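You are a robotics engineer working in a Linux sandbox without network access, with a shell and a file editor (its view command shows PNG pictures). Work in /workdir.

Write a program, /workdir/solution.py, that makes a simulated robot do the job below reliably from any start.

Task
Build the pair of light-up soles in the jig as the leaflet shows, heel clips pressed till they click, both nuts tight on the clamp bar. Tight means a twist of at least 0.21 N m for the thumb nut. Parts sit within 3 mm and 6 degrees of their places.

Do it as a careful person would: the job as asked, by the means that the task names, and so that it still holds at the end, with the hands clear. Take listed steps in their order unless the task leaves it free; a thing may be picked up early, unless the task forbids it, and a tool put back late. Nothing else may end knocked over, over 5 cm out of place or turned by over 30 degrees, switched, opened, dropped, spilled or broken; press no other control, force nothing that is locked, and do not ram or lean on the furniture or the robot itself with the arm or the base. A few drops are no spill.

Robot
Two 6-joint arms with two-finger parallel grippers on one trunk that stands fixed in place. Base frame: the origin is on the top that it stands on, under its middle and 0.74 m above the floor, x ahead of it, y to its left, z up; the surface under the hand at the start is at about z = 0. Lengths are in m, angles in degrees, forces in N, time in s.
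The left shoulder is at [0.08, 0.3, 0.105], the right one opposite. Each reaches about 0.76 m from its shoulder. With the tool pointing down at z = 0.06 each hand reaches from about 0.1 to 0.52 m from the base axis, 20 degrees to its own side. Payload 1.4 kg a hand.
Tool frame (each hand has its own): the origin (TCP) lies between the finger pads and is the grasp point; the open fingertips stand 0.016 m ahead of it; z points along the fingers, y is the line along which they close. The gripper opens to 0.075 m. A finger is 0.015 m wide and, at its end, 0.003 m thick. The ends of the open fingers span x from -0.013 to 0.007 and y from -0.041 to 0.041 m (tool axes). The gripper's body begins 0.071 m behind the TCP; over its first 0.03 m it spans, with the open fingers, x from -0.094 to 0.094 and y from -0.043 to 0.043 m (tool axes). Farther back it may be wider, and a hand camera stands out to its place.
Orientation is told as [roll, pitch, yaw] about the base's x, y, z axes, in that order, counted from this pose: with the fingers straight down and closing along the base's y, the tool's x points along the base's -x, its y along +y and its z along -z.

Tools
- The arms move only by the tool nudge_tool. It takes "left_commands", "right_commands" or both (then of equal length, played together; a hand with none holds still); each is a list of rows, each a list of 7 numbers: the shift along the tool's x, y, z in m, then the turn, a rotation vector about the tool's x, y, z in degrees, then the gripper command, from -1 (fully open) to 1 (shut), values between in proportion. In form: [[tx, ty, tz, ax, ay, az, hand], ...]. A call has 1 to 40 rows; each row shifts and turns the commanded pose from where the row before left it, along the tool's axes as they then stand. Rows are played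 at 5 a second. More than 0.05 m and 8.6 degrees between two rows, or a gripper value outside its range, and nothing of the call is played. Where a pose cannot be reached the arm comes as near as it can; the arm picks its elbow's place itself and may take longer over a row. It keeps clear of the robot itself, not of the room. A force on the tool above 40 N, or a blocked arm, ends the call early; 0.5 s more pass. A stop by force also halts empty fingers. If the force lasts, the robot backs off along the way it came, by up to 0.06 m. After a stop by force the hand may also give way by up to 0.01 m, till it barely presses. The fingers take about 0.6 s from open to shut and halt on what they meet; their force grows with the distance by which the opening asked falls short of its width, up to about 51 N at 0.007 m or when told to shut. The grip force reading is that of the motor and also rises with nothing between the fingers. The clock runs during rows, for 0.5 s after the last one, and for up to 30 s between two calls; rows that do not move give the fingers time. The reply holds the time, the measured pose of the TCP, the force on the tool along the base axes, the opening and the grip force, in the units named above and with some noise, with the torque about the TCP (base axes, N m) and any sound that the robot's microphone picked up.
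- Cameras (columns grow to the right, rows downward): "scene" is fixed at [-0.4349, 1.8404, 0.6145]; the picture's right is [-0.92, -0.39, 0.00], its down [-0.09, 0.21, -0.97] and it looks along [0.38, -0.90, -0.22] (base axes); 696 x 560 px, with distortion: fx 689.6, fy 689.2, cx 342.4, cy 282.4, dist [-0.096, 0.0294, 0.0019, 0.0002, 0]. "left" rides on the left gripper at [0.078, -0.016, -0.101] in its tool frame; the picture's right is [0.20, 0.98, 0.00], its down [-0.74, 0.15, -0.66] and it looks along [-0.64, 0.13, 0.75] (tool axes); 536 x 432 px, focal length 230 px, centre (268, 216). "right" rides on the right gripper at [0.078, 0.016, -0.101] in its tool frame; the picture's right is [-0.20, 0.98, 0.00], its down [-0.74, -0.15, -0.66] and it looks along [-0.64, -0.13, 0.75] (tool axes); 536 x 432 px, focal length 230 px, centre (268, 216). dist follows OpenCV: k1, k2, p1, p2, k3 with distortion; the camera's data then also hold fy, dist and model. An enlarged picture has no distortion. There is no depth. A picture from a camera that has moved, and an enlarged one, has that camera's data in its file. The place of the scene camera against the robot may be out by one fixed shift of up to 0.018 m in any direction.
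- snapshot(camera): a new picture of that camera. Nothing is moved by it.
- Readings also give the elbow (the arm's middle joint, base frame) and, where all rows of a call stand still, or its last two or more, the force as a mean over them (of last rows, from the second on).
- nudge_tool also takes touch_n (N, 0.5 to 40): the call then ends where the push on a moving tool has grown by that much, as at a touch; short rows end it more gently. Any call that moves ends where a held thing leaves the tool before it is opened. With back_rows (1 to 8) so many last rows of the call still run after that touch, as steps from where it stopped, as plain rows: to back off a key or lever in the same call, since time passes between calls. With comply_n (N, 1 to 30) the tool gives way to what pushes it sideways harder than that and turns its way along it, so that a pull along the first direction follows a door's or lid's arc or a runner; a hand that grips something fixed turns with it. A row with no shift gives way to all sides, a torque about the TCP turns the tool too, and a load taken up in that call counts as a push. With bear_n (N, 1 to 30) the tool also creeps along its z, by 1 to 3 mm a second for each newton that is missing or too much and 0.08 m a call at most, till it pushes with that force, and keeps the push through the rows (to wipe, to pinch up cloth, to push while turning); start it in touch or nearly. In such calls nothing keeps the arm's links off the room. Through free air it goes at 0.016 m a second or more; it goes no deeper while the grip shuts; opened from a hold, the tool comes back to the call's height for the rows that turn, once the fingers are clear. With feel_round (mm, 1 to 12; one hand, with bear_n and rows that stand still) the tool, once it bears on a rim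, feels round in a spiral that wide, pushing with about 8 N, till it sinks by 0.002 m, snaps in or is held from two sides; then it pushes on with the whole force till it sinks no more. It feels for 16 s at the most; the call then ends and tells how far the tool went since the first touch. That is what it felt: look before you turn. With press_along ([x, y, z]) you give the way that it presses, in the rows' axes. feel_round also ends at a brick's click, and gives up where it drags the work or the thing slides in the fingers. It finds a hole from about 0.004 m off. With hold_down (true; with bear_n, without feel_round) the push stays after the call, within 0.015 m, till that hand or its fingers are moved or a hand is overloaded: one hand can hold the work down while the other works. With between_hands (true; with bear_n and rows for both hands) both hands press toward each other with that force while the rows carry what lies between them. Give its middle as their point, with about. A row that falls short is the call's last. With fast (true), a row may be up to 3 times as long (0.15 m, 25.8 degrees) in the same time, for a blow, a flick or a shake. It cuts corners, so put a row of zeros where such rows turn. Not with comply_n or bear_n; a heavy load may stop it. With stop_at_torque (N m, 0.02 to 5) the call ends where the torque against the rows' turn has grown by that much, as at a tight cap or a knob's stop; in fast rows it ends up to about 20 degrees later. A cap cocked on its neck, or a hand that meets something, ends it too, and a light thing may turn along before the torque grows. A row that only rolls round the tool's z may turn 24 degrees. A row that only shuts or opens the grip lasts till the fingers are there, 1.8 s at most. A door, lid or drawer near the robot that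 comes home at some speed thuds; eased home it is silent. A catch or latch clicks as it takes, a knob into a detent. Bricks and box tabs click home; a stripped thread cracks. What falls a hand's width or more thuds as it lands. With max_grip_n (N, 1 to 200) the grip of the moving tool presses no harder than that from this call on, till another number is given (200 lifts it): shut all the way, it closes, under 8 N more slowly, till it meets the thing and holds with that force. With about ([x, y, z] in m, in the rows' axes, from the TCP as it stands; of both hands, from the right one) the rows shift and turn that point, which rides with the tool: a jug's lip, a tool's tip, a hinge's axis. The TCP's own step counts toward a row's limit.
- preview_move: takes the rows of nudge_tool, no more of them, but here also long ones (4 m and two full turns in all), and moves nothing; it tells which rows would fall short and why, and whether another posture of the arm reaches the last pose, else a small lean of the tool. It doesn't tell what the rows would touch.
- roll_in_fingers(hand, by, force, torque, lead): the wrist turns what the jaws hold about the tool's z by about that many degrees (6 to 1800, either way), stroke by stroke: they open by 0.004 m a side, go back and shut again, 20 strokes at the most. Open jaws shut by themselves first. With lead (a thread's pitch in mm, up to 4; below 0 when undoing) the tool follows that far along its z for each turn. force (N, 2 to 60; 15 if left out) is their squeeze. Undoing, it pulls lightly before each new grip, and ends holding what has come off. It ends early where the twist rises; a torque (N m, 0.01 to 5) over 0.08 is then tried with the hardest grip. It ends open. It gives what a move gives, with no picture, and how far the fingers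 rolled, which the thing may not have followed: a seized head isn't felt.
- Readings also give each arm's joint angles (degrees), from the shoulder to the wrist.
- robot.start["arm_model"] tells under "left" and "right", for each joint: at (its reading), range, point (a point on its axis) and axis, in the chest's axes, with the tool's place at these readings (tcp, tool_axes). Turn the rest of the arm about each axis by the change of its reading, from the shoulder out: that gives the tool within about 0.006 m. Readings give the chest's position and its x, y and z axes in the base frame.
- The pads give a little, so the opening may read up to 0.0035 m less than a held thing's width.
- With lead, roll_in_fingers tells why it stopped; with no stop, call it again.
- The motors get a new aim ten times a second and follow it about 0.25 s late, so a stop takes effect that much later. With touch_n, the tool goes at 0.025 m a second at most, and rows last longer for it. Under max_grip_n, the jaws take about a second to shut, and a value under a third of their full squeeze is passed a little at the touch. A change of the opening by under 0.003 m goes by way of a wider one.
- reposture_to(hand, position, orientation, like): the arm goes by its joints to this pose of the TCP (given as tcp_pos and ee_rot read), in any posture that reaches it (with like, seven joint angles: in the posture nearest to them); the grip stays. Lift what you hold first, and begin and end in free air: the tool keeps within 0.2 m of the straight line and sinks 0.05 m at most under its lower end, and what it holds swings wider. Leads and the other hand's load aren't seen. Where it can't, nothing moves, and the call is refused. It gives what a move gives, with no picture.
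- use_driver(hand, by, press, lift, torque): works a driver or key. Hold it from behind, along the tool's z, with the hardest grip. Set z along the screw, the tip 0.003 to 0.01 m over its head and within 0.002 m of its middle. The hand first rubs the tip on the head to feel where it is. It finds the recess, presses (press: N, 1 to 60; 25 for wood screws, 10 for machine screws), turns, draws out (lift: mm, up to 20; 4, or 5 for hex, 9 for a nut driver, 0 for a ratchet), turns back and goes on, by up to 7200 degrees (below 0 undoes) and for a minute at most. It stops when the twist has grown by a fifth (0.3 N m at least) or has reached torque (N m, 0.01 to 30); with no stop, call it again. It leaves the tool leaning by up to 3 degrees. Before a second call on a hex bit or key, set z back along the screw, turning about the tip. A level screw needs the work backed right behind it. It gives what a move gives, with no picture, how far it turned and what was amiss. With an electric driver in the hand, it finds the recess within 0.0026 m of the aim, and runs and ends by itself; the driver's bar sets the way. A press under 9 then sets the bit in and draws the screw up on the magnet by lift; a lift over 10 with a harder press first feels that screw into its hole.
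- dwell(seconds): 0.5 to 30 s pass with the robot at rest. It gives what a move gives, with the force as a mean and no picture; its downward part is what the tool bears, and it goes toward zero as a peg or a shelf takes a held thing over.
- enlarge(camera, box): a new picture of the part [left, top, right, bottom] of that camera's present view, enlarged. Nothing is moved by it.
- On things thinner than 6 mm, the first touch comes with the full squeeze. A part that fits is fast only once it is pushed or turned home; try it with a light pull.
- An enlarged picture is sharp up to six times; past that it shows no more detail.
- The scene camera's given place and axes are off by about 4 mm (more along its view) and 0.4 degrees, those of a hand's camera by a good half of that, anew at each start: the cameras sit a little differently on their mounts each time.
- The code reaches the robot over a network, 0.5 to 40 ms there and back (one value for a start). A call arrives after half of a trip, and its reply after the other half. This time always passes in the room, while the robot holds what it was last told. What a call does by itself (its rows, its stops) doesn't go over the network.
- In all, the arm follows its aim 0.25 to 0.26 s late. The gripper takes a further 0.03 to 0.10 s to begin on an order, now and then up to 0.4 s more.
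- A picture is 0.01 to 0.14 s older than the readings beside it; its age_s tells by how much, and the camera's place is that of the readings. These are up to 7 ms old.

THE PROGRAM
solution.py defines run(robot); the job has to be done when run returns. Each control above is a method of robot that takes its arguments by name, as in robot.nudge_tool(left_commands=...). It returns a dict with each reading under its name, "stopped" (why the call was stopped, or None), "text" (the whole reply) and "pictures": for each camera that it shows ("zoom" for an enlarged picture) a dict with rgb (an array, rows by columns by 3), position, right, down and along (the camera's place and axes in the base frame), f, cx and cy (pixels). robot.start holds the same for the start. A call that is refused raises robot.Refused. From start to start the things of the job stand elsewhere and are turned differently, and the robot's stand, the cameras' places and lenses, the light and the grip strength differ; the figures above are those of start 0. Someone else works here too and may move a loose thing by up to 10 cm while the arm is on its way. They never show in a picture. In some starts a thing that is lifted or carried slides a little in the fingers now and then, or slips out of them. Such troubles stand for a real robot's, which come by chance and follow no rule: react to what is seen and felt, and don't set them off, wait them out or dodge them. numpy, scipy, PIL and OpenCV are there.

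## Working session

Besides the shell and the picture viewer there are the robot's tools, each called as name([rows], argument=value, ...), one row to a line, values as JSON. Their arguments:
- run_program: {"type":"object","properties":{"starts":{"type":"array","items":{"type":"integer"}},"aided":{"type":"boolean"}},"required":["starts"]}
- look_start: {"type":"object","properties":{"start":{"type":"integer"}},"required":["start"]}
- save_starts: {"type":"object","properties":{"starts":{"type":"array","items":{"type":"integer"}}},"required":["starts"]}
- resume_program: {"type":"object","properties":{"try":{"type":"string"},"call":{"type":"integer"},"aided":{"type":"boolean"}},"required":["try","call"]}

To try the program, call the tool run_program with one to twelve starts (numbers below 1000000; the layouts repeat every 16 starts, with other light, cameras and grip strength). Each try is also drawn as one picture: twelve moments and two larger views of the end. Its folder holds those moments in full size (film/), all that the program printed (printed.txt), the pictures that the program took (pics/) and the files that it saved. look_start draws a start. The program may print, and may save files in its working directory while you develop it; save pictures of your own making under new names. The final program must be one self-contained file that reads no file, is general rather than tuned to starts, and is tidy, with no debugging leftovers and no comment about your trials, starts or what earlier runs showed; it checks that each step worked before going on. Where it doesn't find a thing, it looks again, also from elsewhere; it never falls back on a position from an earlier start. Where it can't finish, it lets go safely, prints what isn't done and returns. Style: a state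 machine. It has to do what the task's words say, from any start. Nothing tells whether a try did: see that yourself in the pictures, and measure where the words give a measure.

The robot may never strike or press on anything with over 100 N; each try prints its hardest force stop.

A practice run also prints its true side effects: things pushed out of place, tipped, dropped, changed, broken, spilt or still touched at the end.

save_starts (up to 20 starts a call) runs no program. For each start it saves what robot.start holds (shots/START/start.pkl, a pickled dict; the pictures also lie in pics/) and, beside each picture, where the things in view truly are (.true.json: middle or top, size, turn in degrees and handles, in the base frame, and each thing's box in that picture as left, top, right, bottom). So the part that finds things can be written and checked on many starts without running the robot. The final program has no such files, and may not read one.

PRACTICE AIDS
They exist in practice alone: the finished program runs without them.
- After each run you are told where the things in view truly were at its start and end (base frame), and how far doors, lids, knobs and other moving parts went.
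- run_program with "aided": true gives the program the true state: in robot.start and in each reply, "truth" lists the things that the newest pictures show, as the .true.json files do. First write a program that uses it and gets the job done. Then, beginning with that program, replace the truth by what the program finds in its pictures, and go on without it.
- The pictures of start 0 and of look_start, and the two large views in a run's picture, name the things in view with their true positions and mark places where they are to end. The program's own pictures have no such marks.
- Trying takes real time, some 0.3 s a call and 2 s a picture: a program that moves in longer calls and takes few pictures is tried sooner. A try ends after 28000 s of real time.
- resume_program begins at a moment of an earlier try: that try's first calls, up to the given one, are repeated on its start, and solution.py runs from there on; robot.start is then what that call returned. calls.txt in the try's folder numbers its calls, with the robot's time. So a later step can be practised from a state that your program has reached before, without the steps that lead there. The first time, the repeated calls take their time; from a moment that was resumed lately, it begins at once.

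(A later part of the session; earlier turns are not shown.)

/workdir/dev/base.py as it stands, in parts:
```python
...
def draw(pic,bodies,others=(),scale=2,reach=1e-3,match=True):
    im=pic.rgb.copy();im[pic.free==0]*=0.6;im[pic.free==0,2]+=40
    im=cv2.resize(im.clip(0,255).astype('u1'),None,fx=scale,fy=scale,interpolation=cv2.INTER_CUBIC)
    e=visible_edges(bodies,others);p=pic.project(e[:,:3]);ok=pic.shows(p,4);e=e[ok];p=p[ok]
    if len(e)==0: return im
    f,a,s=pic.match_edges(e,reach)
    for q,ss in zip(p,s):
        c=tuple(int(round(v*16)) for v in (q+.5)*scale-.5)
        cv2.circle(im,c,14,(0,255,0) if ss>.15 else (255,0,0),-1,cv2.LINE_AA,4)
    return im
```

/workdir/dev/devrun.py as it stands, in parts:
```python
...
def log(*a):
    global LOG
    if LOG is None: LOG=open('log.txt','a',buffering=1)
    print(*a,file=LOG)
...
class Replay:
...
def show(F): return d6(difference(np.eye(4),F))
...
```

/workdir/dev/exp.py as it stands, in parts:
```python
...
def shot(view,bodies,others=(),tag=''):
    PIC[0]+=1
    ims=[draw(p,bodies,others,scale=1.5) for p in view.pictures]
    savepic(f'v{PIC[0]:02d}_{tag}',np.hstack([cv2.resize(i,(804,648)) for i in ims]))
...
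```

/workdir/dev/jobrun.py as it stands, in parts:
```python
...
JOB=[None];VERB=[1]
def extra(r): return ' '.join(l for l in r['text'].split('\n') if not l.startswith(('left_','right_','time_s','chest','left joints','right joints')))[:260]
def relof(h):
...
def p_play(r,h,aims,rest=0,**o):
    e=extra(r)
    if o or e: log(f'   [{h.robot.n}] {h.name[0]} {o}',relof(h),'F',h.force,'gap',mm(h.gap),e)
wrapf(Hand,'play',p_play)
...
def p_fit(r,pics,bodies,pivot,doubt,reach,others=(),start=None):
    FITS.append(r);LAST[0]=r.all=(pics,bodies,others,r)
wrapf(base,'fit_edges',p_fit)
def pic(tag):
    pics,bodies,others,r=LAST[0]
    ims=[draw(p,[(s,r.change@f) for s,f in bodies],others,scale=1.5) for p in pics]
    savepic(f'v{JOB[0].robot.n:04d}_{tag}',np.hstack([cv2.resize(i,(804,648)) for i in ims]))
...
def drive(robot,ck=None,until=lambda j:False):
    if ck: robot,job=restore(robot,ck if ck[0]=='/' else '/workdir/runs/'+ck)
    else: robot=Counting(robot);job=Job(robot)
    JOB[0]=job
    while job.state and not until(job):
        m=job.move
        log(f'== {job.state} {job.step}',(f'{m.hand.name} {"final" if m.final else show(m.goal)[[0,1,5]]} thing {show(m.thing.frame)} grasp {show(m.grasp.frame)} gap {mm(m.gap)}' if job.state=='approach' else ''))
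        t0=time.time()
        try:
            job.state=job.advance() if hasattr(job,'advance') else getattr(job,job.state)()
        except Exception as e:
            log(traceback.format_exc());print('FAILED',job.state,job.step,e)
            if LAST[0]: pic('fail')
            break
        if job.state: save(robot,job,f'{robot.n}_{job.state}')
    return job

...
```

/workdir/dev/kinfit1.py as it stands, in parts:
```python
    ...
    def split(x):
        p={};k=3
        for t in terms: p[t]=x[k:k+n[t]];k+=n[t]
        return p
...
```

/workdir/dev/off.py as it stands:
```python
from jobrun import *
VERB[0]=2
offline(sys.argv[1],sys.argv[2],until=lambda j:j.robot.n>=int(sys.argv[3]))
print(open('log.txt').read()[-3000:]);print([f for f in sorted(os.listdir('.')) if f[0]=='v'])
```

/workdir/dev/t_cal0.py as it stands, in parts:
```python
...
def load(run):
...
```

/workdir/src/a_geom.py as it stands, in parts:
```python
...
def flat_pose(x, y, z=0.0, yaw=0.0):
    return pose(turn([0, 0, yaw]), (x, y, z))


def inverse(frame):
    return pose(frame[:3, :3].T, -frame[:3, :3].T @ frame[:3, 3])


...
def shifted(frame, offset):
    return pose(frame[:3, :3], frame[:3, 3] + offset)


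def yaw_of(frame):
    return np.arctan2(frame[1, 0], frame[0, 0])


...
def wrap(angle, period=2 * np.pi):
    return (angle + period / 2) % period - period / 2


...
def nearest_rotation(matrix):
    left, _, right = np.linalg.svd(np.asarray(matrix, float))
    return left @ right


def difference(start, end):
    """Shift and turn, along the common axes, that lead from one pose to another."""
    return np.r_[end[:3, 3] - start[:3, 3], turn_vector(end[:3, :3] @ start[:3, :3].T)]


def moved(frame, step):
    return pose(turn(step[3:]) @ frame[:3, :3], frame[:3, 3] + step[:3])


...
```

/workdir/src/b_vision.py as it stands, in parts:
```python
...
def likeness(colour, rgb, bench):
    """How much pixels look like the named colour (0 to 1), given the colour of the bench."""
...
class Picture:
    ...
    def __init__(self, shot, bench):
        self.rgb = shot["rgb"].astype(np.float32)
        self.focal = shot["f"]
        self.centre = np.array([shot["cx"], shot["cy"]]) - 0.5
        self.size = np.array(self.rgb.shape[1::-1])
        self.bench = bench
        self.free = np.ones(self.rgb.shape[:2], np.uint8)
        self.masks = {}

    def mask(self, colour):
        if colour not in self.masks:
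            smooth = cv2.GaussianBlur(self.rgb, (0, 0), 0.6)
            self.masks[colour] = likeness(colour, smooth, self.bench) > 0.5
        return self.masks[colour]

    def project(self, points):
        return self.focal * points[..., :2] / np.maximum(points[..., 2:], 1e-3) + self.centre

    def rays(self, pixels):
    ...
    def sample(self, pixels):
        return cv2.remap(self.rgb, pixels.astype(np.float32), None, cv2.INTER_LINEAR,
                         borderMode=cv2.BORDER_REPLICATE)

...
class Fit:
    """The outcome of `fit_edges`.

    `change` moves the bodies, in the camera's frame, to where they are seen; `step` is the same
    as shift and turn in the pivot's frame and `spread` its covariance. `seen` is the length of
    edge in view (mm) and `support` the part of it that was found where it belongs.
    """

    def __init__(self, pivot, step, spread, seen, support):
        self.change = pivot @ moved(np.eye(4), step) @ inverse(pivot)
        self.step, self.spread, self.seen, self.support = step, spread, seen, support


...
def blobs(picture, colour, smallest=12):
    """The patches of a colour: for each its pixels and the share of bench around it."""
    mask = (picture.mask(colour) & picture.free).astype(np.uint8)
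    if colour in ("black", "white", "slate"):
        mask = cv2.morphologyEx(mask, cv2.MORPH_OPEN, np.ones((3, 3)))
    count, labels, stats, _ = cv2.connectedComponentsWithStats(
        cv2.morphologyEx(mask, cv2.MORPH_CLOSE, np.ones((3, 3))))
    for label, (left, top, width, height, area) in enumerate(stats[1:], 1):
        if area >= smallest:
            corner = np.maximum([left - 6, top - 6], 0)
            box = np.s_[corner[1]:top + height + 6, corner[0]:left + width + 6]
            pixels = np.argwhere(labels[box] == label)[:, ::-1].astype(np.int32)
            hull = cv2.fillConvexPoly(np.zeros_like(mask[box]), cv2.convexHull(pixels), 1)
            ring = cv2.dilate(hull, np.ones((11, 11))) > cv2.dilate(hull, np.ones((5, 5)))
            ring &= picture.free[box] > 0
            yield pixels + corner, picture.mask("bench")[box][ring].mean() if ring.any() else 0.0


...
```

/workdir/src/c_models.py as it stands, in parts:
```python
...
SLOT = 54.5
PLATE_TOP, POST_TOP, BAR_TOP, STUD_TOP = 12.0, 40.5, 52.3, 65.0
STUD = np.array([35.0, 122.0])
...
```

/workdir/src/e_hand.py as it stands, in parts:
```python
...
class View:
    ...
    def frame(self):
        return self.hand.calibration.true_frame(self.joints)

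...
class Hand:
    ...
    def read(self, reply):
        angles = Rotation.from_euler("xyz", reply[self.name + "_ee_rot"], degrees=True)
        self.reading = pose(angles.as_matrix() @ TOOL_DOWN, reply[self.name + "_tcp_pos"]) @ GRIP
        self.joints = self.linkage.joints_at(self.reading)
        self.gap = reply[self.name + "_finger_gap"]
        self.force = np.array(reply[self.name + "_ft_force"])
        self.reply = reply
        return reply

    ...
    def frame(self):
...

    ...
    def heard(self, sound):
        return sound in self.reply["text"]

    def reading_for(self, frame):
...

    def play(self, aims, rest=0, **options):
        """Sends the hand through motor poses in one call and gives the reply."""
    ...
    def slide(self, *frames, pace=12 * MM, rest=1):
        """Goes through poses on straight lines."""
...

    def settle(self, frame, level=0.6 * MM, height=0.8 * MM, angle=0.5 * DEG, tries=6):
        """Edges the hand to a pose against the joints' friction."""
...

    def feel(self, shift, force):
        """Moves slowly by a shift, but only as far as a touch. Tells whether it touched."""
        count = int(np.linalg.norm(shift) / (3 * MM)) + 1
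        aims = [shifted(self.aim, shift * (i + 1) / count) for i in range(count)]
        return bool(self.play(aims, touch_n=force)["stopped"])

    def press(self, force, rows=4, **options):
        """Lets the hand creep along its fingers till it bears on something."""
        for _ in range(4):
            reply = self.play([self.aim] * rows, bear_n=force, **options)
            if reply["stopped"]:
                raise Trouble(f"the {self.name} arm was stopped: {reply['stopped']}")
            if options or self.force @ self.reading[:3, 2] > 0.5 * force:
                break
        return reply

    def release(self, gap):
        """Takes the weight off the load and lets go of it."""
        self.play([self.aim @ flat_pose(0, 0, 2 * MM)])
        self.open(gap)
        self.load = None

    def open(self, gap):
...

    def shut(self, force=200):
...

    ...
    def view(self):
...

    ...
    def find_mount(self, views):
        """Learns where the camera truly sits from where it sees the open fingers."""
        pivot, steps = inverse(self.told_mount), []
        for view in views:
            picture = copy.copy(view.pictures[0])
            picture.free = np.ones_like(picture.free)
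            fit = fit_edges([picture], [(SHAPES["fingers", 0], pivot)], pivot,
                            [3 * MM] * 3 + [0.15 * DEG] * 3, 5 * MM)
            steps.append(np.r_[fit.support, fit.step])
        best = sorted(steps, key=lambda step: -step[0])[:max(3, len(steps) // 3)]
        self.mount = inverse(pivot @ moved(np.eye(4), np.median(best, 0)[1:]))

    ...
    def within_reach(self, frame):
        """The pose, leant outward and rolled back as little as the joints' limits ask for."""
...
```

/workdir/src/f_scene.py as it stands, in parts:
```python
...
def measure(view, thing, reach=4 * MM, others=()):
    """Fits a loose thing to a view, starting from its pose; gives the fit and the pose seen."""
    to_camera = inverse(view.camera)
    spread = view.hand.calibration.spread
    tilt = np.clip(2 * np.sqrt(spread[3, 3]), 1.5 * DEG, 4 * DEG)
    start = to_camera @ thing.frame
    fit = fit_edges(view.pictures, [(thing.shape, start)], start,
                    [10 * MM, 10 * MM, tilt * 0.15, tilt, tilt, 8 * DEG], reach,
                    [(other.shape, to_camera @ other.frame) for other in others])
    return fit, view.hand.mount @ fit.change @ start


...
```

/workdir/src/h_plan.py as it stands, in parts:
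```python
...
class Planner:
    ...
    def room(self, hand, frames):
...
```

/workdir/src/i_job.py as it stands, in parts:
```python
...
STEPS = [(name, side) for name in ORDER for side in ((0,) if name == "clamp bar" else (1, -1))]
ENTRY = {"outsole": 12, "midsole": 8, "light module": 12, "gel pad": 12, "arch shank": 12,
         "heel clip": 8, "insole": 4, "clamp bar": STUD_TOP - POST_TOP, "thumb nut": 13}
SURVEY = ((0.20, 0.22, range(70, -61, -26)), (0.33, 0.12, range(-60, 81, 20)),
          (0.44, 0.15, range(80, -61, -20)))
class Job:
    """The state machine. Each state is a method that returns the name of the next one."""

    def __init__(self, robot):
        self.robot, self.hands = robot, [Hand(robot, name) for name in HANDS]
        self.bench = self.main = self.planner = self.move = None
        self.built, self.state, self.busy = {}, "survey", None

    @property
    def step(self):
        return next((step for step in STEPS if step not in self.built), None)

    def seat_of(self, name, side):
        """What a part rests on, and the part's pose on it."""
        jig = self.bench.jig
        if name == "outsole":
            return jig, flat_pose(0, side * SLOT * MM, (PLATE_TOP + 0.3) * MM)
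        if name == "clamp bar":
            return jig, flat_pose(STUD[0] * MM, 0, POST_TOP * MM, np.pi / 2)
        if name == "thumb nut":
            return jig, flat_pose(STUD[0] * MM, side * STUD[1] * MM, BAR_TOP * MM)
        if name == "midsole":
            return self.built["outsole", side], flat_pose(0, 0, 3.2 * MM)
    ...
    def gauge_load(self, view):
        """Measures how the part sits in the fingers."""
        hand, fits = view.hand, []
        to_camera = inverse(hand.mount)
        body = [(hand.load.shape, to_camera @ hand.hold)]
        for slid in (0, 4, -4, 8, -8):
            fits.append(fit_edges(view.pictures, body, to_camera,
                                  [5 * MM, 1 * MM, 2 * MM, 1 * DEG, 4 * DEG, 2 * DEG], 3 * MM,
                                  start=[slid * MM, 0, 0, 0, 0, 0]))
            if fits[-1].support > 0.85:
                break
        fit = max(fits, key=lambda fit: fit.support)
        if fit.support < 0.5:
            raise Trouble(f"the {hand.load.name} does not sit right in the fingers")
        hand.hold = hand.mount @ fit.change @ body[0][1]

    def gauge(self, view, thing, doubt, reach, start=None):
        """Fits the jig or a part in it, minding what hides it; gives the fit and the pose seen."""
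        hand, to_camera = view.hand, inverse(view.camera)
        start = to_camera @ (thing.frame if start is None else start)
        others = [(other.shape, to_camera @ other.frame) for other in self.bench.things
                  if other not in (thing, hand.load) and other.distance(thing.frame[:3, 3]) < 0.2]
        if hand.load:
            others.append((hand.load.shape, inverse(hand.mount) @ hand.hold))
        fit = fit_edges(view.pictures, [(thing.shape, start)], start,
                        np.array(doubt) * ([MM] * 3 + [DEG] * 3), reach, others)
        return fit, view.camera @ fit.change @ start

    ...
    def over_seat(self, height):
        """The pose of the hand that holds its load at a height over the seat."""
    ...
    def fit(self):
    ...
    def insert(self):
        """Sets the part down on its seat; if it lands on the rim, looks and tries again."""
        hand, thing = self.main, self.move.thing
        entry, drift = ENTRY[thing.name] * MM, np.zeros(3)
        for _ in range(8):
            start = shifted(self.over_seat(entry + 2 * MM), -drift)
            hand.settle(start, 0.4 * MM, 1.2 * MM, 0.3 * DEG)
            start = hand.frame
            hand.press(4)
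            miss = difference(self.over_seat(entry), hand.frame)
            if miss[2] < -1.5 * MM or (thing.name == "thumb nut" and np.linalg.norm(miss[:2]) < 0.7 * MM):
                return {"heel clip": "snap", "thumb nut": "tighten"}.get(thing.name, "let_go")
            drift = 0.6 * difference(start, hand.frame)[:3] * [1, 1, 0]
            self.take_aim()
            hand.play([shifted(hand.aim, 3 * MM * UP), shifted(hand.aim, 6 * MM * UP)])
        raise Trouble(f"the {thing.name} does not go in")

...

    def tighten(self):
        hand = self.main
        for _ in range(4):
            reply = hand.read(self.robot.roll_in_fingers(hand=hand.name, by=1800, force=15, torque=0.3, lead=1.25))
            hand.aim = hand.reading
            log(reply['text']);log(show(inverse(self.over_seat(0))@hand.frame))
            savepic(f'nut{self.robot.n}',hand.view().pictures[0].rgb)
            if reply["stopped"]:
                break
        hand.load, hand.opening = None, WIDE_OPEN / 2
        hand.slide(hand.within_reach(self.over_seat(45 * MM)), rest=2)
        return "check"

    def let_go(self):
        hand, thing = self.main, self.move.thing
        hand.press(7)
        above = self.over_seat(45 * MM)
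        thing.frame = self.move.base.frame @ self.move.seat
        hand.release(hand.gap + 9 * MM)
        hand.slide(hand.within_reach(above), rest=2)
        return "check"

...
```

```bash
cd /workdir; python - <<'E'
p='src/b_vision.py';s=open(p).read()
s=s.replace('''    `change` moves the bodies, in the camera's frame, to where they are seen; `step` is the same
    as shift and turn in the pivot's frame and `spread` its covariance.''','''    `frame` is where the pivot is seen from the camera; `step` is its shift and turn, in its own
    frame, and `spread` their covariance.''')
s=s.replace('''        self.change = pivot @ moved(np.eye(4), step) @ inverse(pivot)
''','''        self.frame = pivot @ moved(np.eye(4), step)
''')
s=s.replace('self.rgb = shot["rgb"].astype(np.float32)','self.rgb = shot["rgb"]')
s=s.replace('''        self.masks = {}

    def mask(self, colour):
        if colour not in self.masks:
            smooth = cv2.GaussianBlur(self.rgb, (0, 0), 0.6)
            self.masks[colour] = likeness(colour, smooth, self.bench) > 0.5
        return self.masks[colour]
''','''
    def mask(self, colour):
        smooth = cv2.GaussianBlur(self.rgb.astype(np.float32), (0, 0), 0.6)
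        return likeness(colour, smooth, self.bench) > 0.5

    @functools.cached_property
    def bare(self):
        return self.mask("bench")
''')
s=s.replace('''cv2.remap(self.rgb, pixels.astype(np.float32), None, cv2.INTER_LINEAR,
                         borderMode''','''cv2.remap(self.rgb.astype(np.float32), pixels.astype(np.float32), None,
                         cv2.INTER_LINEAR, borderMode''')
s=s.replace('picture.mask("bench")[box]','picture.bare[box]')
open(p,'w').write(s)
p='src/g_bench.py';s=open(p).read()
s=s.replace('picture.mask("bench")','picture.bare');open(p,'w').write(s)
p='src/f_scene.py';s=open(p).read()
s=s.replace('view.hand.mount @ fit.change @ start','view.hand.mount @ fit.frame');open(p,'w').write(s)
p='src/c_models.py';s=open(p).read()
s=s.replace('52.3, 65.0','52.3, 66.3');open(p,'w').write(s)
p='src/e_hand.py';s=open(p).read()
s=s.replace("self.mount = inverse(pivot @ moved(np.eye(4), np.median(best, 0)[1:]))","self.mount = inverse(pivot @ moved(np.eye(4), np.median(best, 0)[1:]))")
a=s.index('    def feel(self');b=s.index('    def press(self')
s=s[:a]+s[b:]
s=s.replace('''    def release(self''','''    def roll_to(self, yaw, centre, step, **options):
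        """Rolls about an upright axis, `step` a row. Tells whether the call was stopped."""
        sweep = wrap(yaw - self.facing) - wrap(yaw_of(self.frame) - self.facing)
        shares = np.linspace(1, 0, int(abs(sweep) / step) + 2)[1:37]
        aims = [self.reading_for(flat_pose(*centre, yaw - share * sweep)) for share in shares]
        return bool(self.play(aims, **options)["stopped"])

    def release(self''')
s=s.replace('''    @property
    def foot(self):''','''    @property
    def facing(self):
        """The yaw of the hand when its wrist is not rolled."""
        return self.joints[0] * self.linkage.senses[0]

    @property
    def foot(self):''')
s=s.replace('''        self.force = np.array(reply[self.name + "_ft_force"])
''','''        self.force = np.array(reply[self.name + "_ft_force"])
        self.twist = reply[self.name + "_torque"][2]
''')
open(p,'w').write(s)
p='src/i_job.py';s=open(p).read()
s=s.replace("hand.hold = hand.mount @ fit.change @ body[0][1]","hand.hold = hand.mount @ fit.frame @ hand.hold")
s=s.replace("return fit, view.camera @ fit.change @ start","return fit, view.camera @ fit.frame")
s=s.replace('"thumb nut": 13}','"thumb nut": 15}')
a=s.index('            miss = difference(self.over_seat(entry)');b=s.index('            drift = 0.6')
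s=s[:a]+'''            if thing.name == "thumb nut":
                hand.play([hand.aim @ flat_pose(0, 0, 0, -k * 6 * DEG) for k in (1, 2, 3, 2, 1, 0)], bear_n=4)
            miss = difference(self.over_seat(entry), hand.frame)
            if miss[2] < -2.5 * MM or (thing.name == "insole" and np.linalg.norm(miss[:2]) < 1.2 * MM):
                return {"heel clip": "snap", "thumb nut": "screw"}.get(thing.name, "let_go")
'''+s[b:]
a=s.index('    def tighten(self');b=s.index('    def let_go(self')
s=s[:a]+'''    def screw(self):
        """Runs the nut down its stud, stroke by stroke, and tightens it."""
        hand, thing = self.main, self.move.thing
        thing.frame = self.move.base.frame @ self.move.seat
        centre = thing.frame[:3, 3] + 8 * MM * UP
        yaws = hand.facing + np.arange(130, -131, -5) * DEG
        yaws = yaws[hand.calibration.room(np.array([flat_pose(*centre, yaw) for yaw in yaws])) > 1.5 * DEG]
        yaws = max(np.split(yaws, np.flatnonzero(np.diff(yaws) < -6 * DEG) + 1), key=len)
        log('yaws',yaws[[0,-1]]/DEG)
        hand.release(NUT_GAP)
        for _ in range(24):
            hand.roll_to(yaws[0], centre, 18 * DEG, fast=True)
            hand.settle(flat_pose(*centre, yaws[0]), 1.5 * MM, 1.5 * MM, 1.5 * DEG, tries=2)
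            hand.shut(14)
            if hand.roll_to(yaws[-1], centre, 14 * DEG, fast=True, stop_at_torque=0.12):
                hand.play([hand.aim]*3,max_grip_n=200)
                for k in range(30):
                    hand.play([hand.aim@flat_pose(0,0,0,-1.5*DEG)],rest=1,max_grip_n=200)
                    if hand.twist>0.9 or hand.heard('crack'): break
                hand.open(NUT_GAP)
                break
            hand.open(NUT_GAP)
        hand.slide(hand.within_reach(shifted(hand.frame, 40 * MM * UP)), rest=2)
        return "check"

'''+s[b:]
s=s.replace('SURVEY = (','NUT_GAP = 43 * MM\nSURVEY = (')
open(p,'w').write(s)
p='dev/jobrun.py';s=open(p).read()
s=s.replace("LAST[0]=r.all=(pics,bodies,others,r)","r.change=r.frame@inverse(pivot);LAST[0]=r.all=(pics,bodies,others,r)")
s=s.replace("'F',h.force,'gap'","'F',h.force,'T',h.twist,'gap'")
s=s.replace("    JOB[0]=job\n","    JOB[0]=job\n    if job.bench: job.bench.jig.frame[:3,:3]=nearest_rotation(job.bench.jig.frame[:3,:3])\n")
s=s.replace("def extra(r): return ' '","def extra(r): return (r['stopped'] or '')+' '")
s+="\nbase.log=log;base.show=show;base.savepic=savepic\n"
open(p,'w').write(s)
p='dev/base.py';s=open(p).read()
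s=s.replace("im=pic.rgb.copy()","im=pic.rgb.astype('f4')");open(p,'w').write(s)
E
cat > solution.py <<'E'
import sys
sys.path.insert(0,'/workdir/dev')
from jobrun import *
def run(robot):
    base.STEPS[:]=[('outsole',1),('midsole',1),('arch shank',1),('heel clip',1),('insole',1),('clamp bar',0),('thumb nut',1),('thumb nut',-1)]
    drive(robot,'018_start0/ck_361_fit.pkl',until=lambda j:j.step==('thumb nut',-1) and j.state=='screw')
E
python dev/off.py 019_start0 ../018_start0/ck_361_fit 367 2>&1 | tail -1; python - <<'E'
import sys;sys.path.insert(0,'/workdir/dev')
from jobrun import *
os.chdir('/workdir/tmp/off')
try: drive(Replay('019_start0',361),'018_start0/ck_361_fit.pkl',until=lambda j:j.state=='insert')
except EndOfTrace as e: print(e)
print(open('log.txt').read()[-700:]);h=JOB[0].main;print(h.facing/DEG,h.joints/DEG,yaw_of(h.frame)/DEG,h.linkage.senses)
E
```

```text
ValueError: invalid literal for int() with base 10: '../018'
== fit ('outsole', -1) 
   [364] load n=1 sup 0.94 seen 106 step [ 0.32  0.16  0.83 -0.06 -0.17  0.01] 
   [364] gauge jig z1.5 sup 0.97 seen 404 step [ 0.99 -0.61  0.15  0.09 -0.11 -0.24]
        -> rel [-2.84 -0.27 36.51  3.56 -1.28  0.14]
   [367] load n=1 sup 0.96 seen 107 step [-0.21 -0.05  0.27  0.01  0.14 -0.01] 
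   [367] gauge jig z1.5 sup 0.99 seen 401 step [-0.58  0.05 -0.06  0.05 -0.09 -0.04]
        -> rel [ 0.15  0.89 17.48  1.82 -0.75  0.04]

44.751890508012465 [ 44.752  40.09   58.229  83.555  91.067 -43.125] 90.10122316577457 [ 1.  1.  1.  1. -1. -1.]
```

resume_program(try="018_start0", call=361)

```text
start 0: the program ran to its end; ended at 850 s after 146 calls; force stops 0; side effects: sole nut1 is still touched; picture: runs/021_start0/film.png
truly, at the start (base frame, m): lilac outsole middle [0.305, -0.354, 0.006], turned -86.0 degrees; white midsole middle [0.184, 0.166, 0.012], turned -92.0 degrees; light module middle [0.473, 0.02, 0.006], turned -175.0 degrees; arch shank middle [0.345, 0.146, 0.006], turned -118.0 degrees; gel pad middle [0.519, 0.146, 0.006], turned 153.0 degrees; pink insole middle [0.256, 0.271, 0.02], turned -98.0 degrees; lilac outsole middle [0.305, 0.054, 0.006], turned -93.0 degrees; white midsole middle [0.244, -0.461, 0.012], turned -93.0 degrees; light module middle [0.423, -0.654, 0.006], turned 19.0 degrees; arch shank middle [0.455, -0.421, 0.006], turned -66.0 degrees; gel pad middle [0.478, -0.483, 0.006], turned 105.0 degrees; pink insole middle [0.289, -0.556, 0.02], turned -90.0 degrees; clamp bar middle [0.476, -0.164, 0.006], turned -88.0 degrees; heel clip middle [0.617, 0.19, 0.01], turned -173.0 degrees; thumb nut middle [0.395, 0.238, 0.008], turned -64.0 degrees; heel clip middle [0.376, -0.463, 0.01], turned 93.0 degrees
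truly, at the end (base frame, m): lilac outsole middle [0.33, -0.095, 0.018], turned -90.0 degrees; white midsole middle [0.329, -0.095, 0.027], turned -90.0 degrees; light module middle [0.473, 0.02, 0.006], turned -175.0 degrees; gel pad middle [0.519, 0.146, 0.006], turned 153.0 degrees; pink insole middle [0.329, -0.096, 0.038], turned -90.0 degrees; lilac outsole middle [0.305, 0.054, 0.006], turned -93.0 degrees; white midsole middle [0.244, -0.461, 0.012], turned -93.0 degrees; arch shank middle [0.455, -0.421, 0.006], turned -66.0 degrees; gel pad middle [0.478, -0.483, 0.006], turned 105.0 degrees; pink insole middle [0.289, -0.556, 0.02], turned -90.0 degrees; clamp bar middle [0.365, -0.15, 0.046], turned -90.0 degrees; heel clip middle [0.617, 0.19, 0.01], turned -173.0 degrees; heel clip middle [0.263, -0.095, 0.038], turned -91.0 degrees; thumb nut middle [0.365, -0.272, 0.068], turned 48.0 degrees; insole rest middle [0.256, 0.27, 0.009], turned -98.0 degrees; leaflet middle [0.633, -0.133, 0.133], turned -96.0 degrees
```

```bash
cd /workdir/runs/021_start0; grep -vE "gauge jig.*sup (0.9|1.0)|'max_grip_n': 14|'fast': True\}" log.txt | sed "s/{'max_grip_n': 200}//; s/{'fast': True, 'stop_at_torque': 0.12}/R/" | cut -c1-200 | head -90
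```

```text
== fit ('thumb nut', 1) 
   [364] load n=1 sup 0.91 seen 106 step [ 0.36  0.16  0.79 -0.05 -0.21 -0.01] 
        -> rel [-3.38 -0.1  38.91  3.81 -1.18  0.21]
   [367] load n=1 sup 0.97 seen 106 step [-0.29  0.    0.34 -0.01  0.2   0.01] 
        -> rel [ 0.09  0.3  19.04  1.76 -0.61  0.02]
== insert ('thumb nut', 1) 
   [371] settled [-0.19  0.24 -1.09 -0.02  0.03 -0.06]
   [372] r {'bear_n': 4} rel [-0.87  0.62 15.75  0.42 -0.2   0.06] F [2.3 2.8 3. ] T 0.05 gap 28.1 
   [373] r {'bear_n': 4} rel [ 0.37  0.19  8.37  0.59 -0.2  -2.33] F [3.1 3.6 3. ] T -0.38 gap 28.1 
== screw ('thumb nut', 1) 
yaws [159.479  69.479]
   [378] settled [-0.45  0.49  0.46 -0.21  0.01  0.39]
   [380] r R at [378.65 -24.28  62.06  -0.18  -0.59  71.15] F [ 1.2  1.1 -0.2] T 0.06 gap 26.6 
   [382] settled [-0.72  0.96 -1.3  -0.33  0.25  0.79]
   [384] r R at [379.05 -25.99  59.84  -0.13  -0.44  70.65] F [-0.8  0.3  0.1] T 0.06 gap 26.8 
   [386] settled [ 0.55 -0.97 -1.   -0.23  0.45  0.1 ]
   [388] r R at [378.56 -26.78  60.49  -0.06  -0.52  70.25] F [-3.3 -2.6  0.2] T 0.04 gap 26.9 
   [390] settled [-0.2   0.21 -0.1  -0.48  0.37 -0.01]
   [392] r R at [379.51 -25.75  60.62  -0.18  -0.72  70.35] F [2.2 3.2 1.9] T 0.03 gap 26.8 
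   [394] settled [-0.17 -0.95 -0.51 -0.22  0.47 -0.09]
   [396] r R at [379.06 -26.36  60.97   0.04  -0.46  70.05] F [-3.1 -2.7  0.1] T 0.02 gap 26.9 
   [400] settled [ 0.33 -0.27  0.47  0.07 -0.09  0.09]
   [402] r R at [377.91 -25.89  61.72  -0.23  -0.39  69.94] F [ 2.8  0.4 -1. ] T 0.03 gap 26.9 
   [404] settled [ 0.37 -0.21  0.44 -0.11  0.23 -0.3 ]
   [406] r R at [378.53 -26.6   60.64   0.    -0.36  69.75] F [-3.1 -4.1  0.5] T 0.05 gap 26.6 
   [408] settled [-0.14 -0.76 -0.6  -0.2   0.27 -0.4 ]
   [410] r R at [378.68 -25.65  61.11  -0.14  -0.71  69.76] F [-0.8 -0.4  0.2] T 0.05 gap 26.9 
   [412] settled [-0.31 -0.79 -0.79  0.08  0.15 -0.4 ]
   [414] r R at [378.73 -25.8   60.04  -0.08  -0.42  69.75] F [-2.8 -3.5 -0.3] T 0.04 gap 27.0 
   [416] settled [-1.07  0.01 -1.05  0.03  0.3  -0.49]
   [418] r R at [379.52 -24.95  60.81   0.27  -0.95  69.57] F [3.2 1.8 1.9] T 0.06 gap 27.0 
   [420] settled [-1.25  0.23 -0.31  0.04  0.08 -0.4 ]
   [422] r R at [378.8  -26.26  60.04   0.01  -0.74  69.56] F [-2.6 -2.7  0.2] T 0.03 gap 26.5 
   [425] settled [-0.63 -0.66 -0.27  0.1   0.21  0.11]
   [427] r R at [378.75 -25.83  60.99   0.12  -0.54  69.75] F [-3.3 -3.   0.2] T 0.05 gap 26.9 
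   [430] settled [-0.65 -0.9   0.34 -0.07  0.32 -0.3 ]
   [432] r R at [378.78 -26.15  61.81  -0.05  -0.65  69.56] F [-2.8 -1.1 -0.4] T 0.03 gap 26.7 
   [434] settled [-0.99 -0.44  0.16 -0.25  0.4  -0.3 ]
   [436] r R at [378.6  -24.34  61.59   0.02  -0.97  69.97] F [-1.8 -2.9 -1. ] T 0.06 gap 26.9 
   [438] settled [ 0.27 -0.16 -0.31 -0.23  0.19 -0.51]
   [440] r R at [378.81 -26.4   61.27   0.13  -0.78  70.06] F [1.6 3.5 1.1] T 0.03 gap 26.9 
   [442] settled [-0.36 -0.63 -0.39 -0.17  0.35 -0.2 ]
   [444] r R at [379.21 -24.99  62.54  -0.1   -0.8   70.06] F [1.1 0.8 1.8] T 0.04 gap 26.9 
   [447] settled [-1.09 -0.95 -0.12 -0.26  0.39 -0.2 ]
   [449] r R at [378.68 -26.22  61.54   0.09  -0.68  69.66] F [-3.  -3.  -0.7] T 0.05 gap 27.0 
   [451] settled [-0.07 -0.37 -1.15 -0.25  0.41 -0.5 ]
   [453] r R at [379.06 -25.88  59.97  -0.03  -0.51  69.75] F [-3.5 -1.4 -1.6] T -0.01 gap 27.2 
   [455] settled [ 0.12 -0.57 -0.48 -0.3   0.53 -0.5 ]
   [457] r R at [378.96 -26.18  60.67  -0.02  -0.51  69.65] F [1.  1.9 0.8] T 0.05 gap 26.6 
   [459] settled [-1.11  0.38 -0.81 -0.16  0.36 -0.2 ]
   [461] r R at [378.59 -26.35  59.88  -0.11  -0.18  69.74] F [-2.3 -2.6 -0.5] T 0.08 gap 26.7 
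   [463] settled [-0.78 -0.99 -0.56 -0.38  0.35 -0.31]
   [465] r R at [378.07 -27.2   60.53  -0.21  -0.01  69.63] F [-2.7 -3.5 -1.2] T 0.05 gap 27.2 
   [467] settled [-0.36 -1.17 -0.53 -0.25  0.4  -0.4 ]
   [469] r R at [379.12 -25.68  61.4    0.13  -0.91  69.47] F [4.  2.4 1.4] T 0.06 gap 26.7 
   [473] settled [ 0.32  0.09  2.    0.2  -0.04  0.1 ]
   [475] r R at [378.56 -25.94  62.28  -0.13  -0.57  70.05] F [2.7 1.2 1.3] T 0.07 gap 26.6 
   [478] settled [-0.95 -1.15 -0.78 -0.2   0.27 -0.3 ]
   [480] r R at [378.76 -26.39  61.96  -0.17  -0.48  69.75] F [-4.  -4.1 -0.2] T 0.07 gap 26.6 
== check ('thumb nut', 1) 
   [484] gauge thumb nut z4 sup 0.98 seen 172 step [ 0.14 -0.72  1.03  0.15 -0.19  0.19]
   [484] gauge thumb nut z0.4 sup 0.98 seen 172 step [ 0.14 -0.19  0.1   0.01 -0.   -0.03]
== choose ('thumb nut', -1) 
== approach ('thumb nut', -1) right final thing [ 487.42 -337.59    0.      0.      0.     -0.31] grasp [   0.     0.     5.5   -0.    -0.  -100. ] gap 47.1
   [487] spot n=1 sup 0.91 seen 169 step [ 1.52  0.3   1.15 -0.01 -0.13  1.15] 
== grip ('thumb nut', -1) 
   [489] settled [-0.63 -0.55  0.4   0.1  -0.01 -0.14]
   [492] settled [-0.35 -0.   -0.73 -0.05  0.22 -0.06]
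   [493] r  at [ 488.35 -337.77    4.76   -0.24    0.11  -99.24] F [-0.5  0.1  2.1] T 0.0 gap 28.1 
== fit ('thumb nut', -1) 
   [497] load n=1 sup 0.99 seen 111 step [-3.3   0.21  0.14 -0.01 -0.22  0.02] 
        -> rel [-0.68  2.23 37.88 -0.35  0.34 -0.33]
   [500] load n=1 sup 0.99 seen 111 step [-0.22  0.05  0.27  0.02  0.14  0.01] 
   [500] gauge jig z1.5 sup 0.89 seen 821 step [ 0.79 -0.06 -0.02  0.01  0.03 -0.14]
        -> rel [-0.77  0.72 21.39 -0.18  0.14  0.31]
== insert ('thumb nut', -1) 
   [505] settled [-0.04  0.11 -0.44  0.13  0.02 -0.18]
   [506] r {'bear_n': 4} rel [ 0.03  0.42  8.01 -0.2   0.01 -0.18] F [-0.2 -0.1  2.3] T 0.02 gap 28.1 
   [507] r {'bear_n': 4} rel [-0.92  0.67  7.91 -0.98  0.15 -0.78] F [0.1 0.5 5.4] T -0.06 gap 28.1 
```

```bash
cd /workdir; cat dev/layouts.py; ls shots/3 shots/3/pics; python - <<'E'
import json,glob
for f in sorted(glob.glob('/workdir/shots/3/pics/*.true.json')):
    t=json.load(open(f));print(f,[ (x.get('name')) for x in (t if isinstance(t,list) else t.get('things',[]))])
E
```

```text
import json,sys,numpy as np,cv2
col={'lilac outsole':(160,100,220),'white midsole':(255,255,255),'light module':(0,200,0),'arch shank':(120,120,120),'gel pad':(255,140,0),'pink insole':(255,160,200),'clamp bar':(255,0,0),'heel clip':(60,120,255),'thumb nut':(200,180,0)}
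S=300
W=np.zeros((4*240,4*520,3),np.uint8)
for s in range(16):
    t=json.load(open(f'shots/{s}/pics/000_scene.true.json'))['things']
    im=np.zeros((240,520,3),np.uint8)+30
    P=lambda x,y:(int(260-y*S),int(230-x*S))
    for y in(.3,-.3): cv2.circle(im,P(.06,y),10,(200,200,200),1); cv2.circle(im,P(.06,y),int(.55*S),(70,70,70),1)
    for x in t:
        a=np.radians(x['yaw']);R=np.array([[np.cos(a),-np.sin(a)],[np.sin(a),np.cos(a)]])
        c=np.array([[1,1],[1,-1],[-1,-1],[-1,1]])*np.array(x['size'][:2])/2
        p=c@R.T+x['centre'][:2]
        cv2.polylines(im,[np.array([P(*q) for q in p])],True,col[x['name']],1)
    cv2.putText(im,str(s),(5,20),0,.6,(255,255,255))
    W[(s//4)*240:(s//4+1)*240,(s%4)*520:(s%4+1)*520]=im
    print(s,[ (x['centre'][:2],x['yaw']) for x in t if x['name'] in('lilac outsole','clamp bar')], json.load(open(f'shots/{s}/pics/000_scene.json'))['position'])
cv2.imwrite('tmp/a.png',W[...,::-1])
shots/3:
pics
start.pkl

shots/3/pics:
000_left.json
000_left.png
000_left.true.json
000_right.json
000_right.png
000_right.true.json
000_scene.json
000_scene.png
000_scene.true.json
/workdir/shots/3/pics/000_left.true.json ['lilac outsole', 'white midsole', 'light module', 'arch shank', 'gel pad', 'pink insole', 'lilac outsole', 'white midsole', 'light module', 'arch shank', 'gel pad', 'pink insole', 'clamp bar', 'heel clip', 'thumb nut', 'heel clip']
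/workdir/shots/3/pics/000_right.true.json ['lilac outsole', 'white midsole', 'light module', 'arch shank', 'gel pad', 'pink insole', 'lilac outsole', 'white midsole', 'light module', 'arch shank', 'gel pad', 'pink insole', 'clamp bar', 'heel clip', 'thumb nut', 'heel clip']
/workdir/shots/3/pics/000_scene.true.json ['lilac outsole', 'white midsole', 'light module', 'arch shank', 'gel pad', 'pink insole', 'lilac outsole', 'white midsole', 'light module', 'arch shank', 'gel pad', 'pink insole', 'clamp bar', 'heel clip', 'thumb nut', 'heel clip']
```

```bash
cd /workdir; cat > solution.py <<'E'
import sys
sys.path.insert(0,'/workdir/dev')
from jobrun import *
def run(robot):
    j=drive(robot,until=lambda j:j.state!='survey')
    import resource
    log(j.main.name,show(j.bench.jig.frame),len(j.bench.things),resource.getrusage(0).ru_maxrss//1000,'MB',time.process_time())
E
```

```text
(no output)
```

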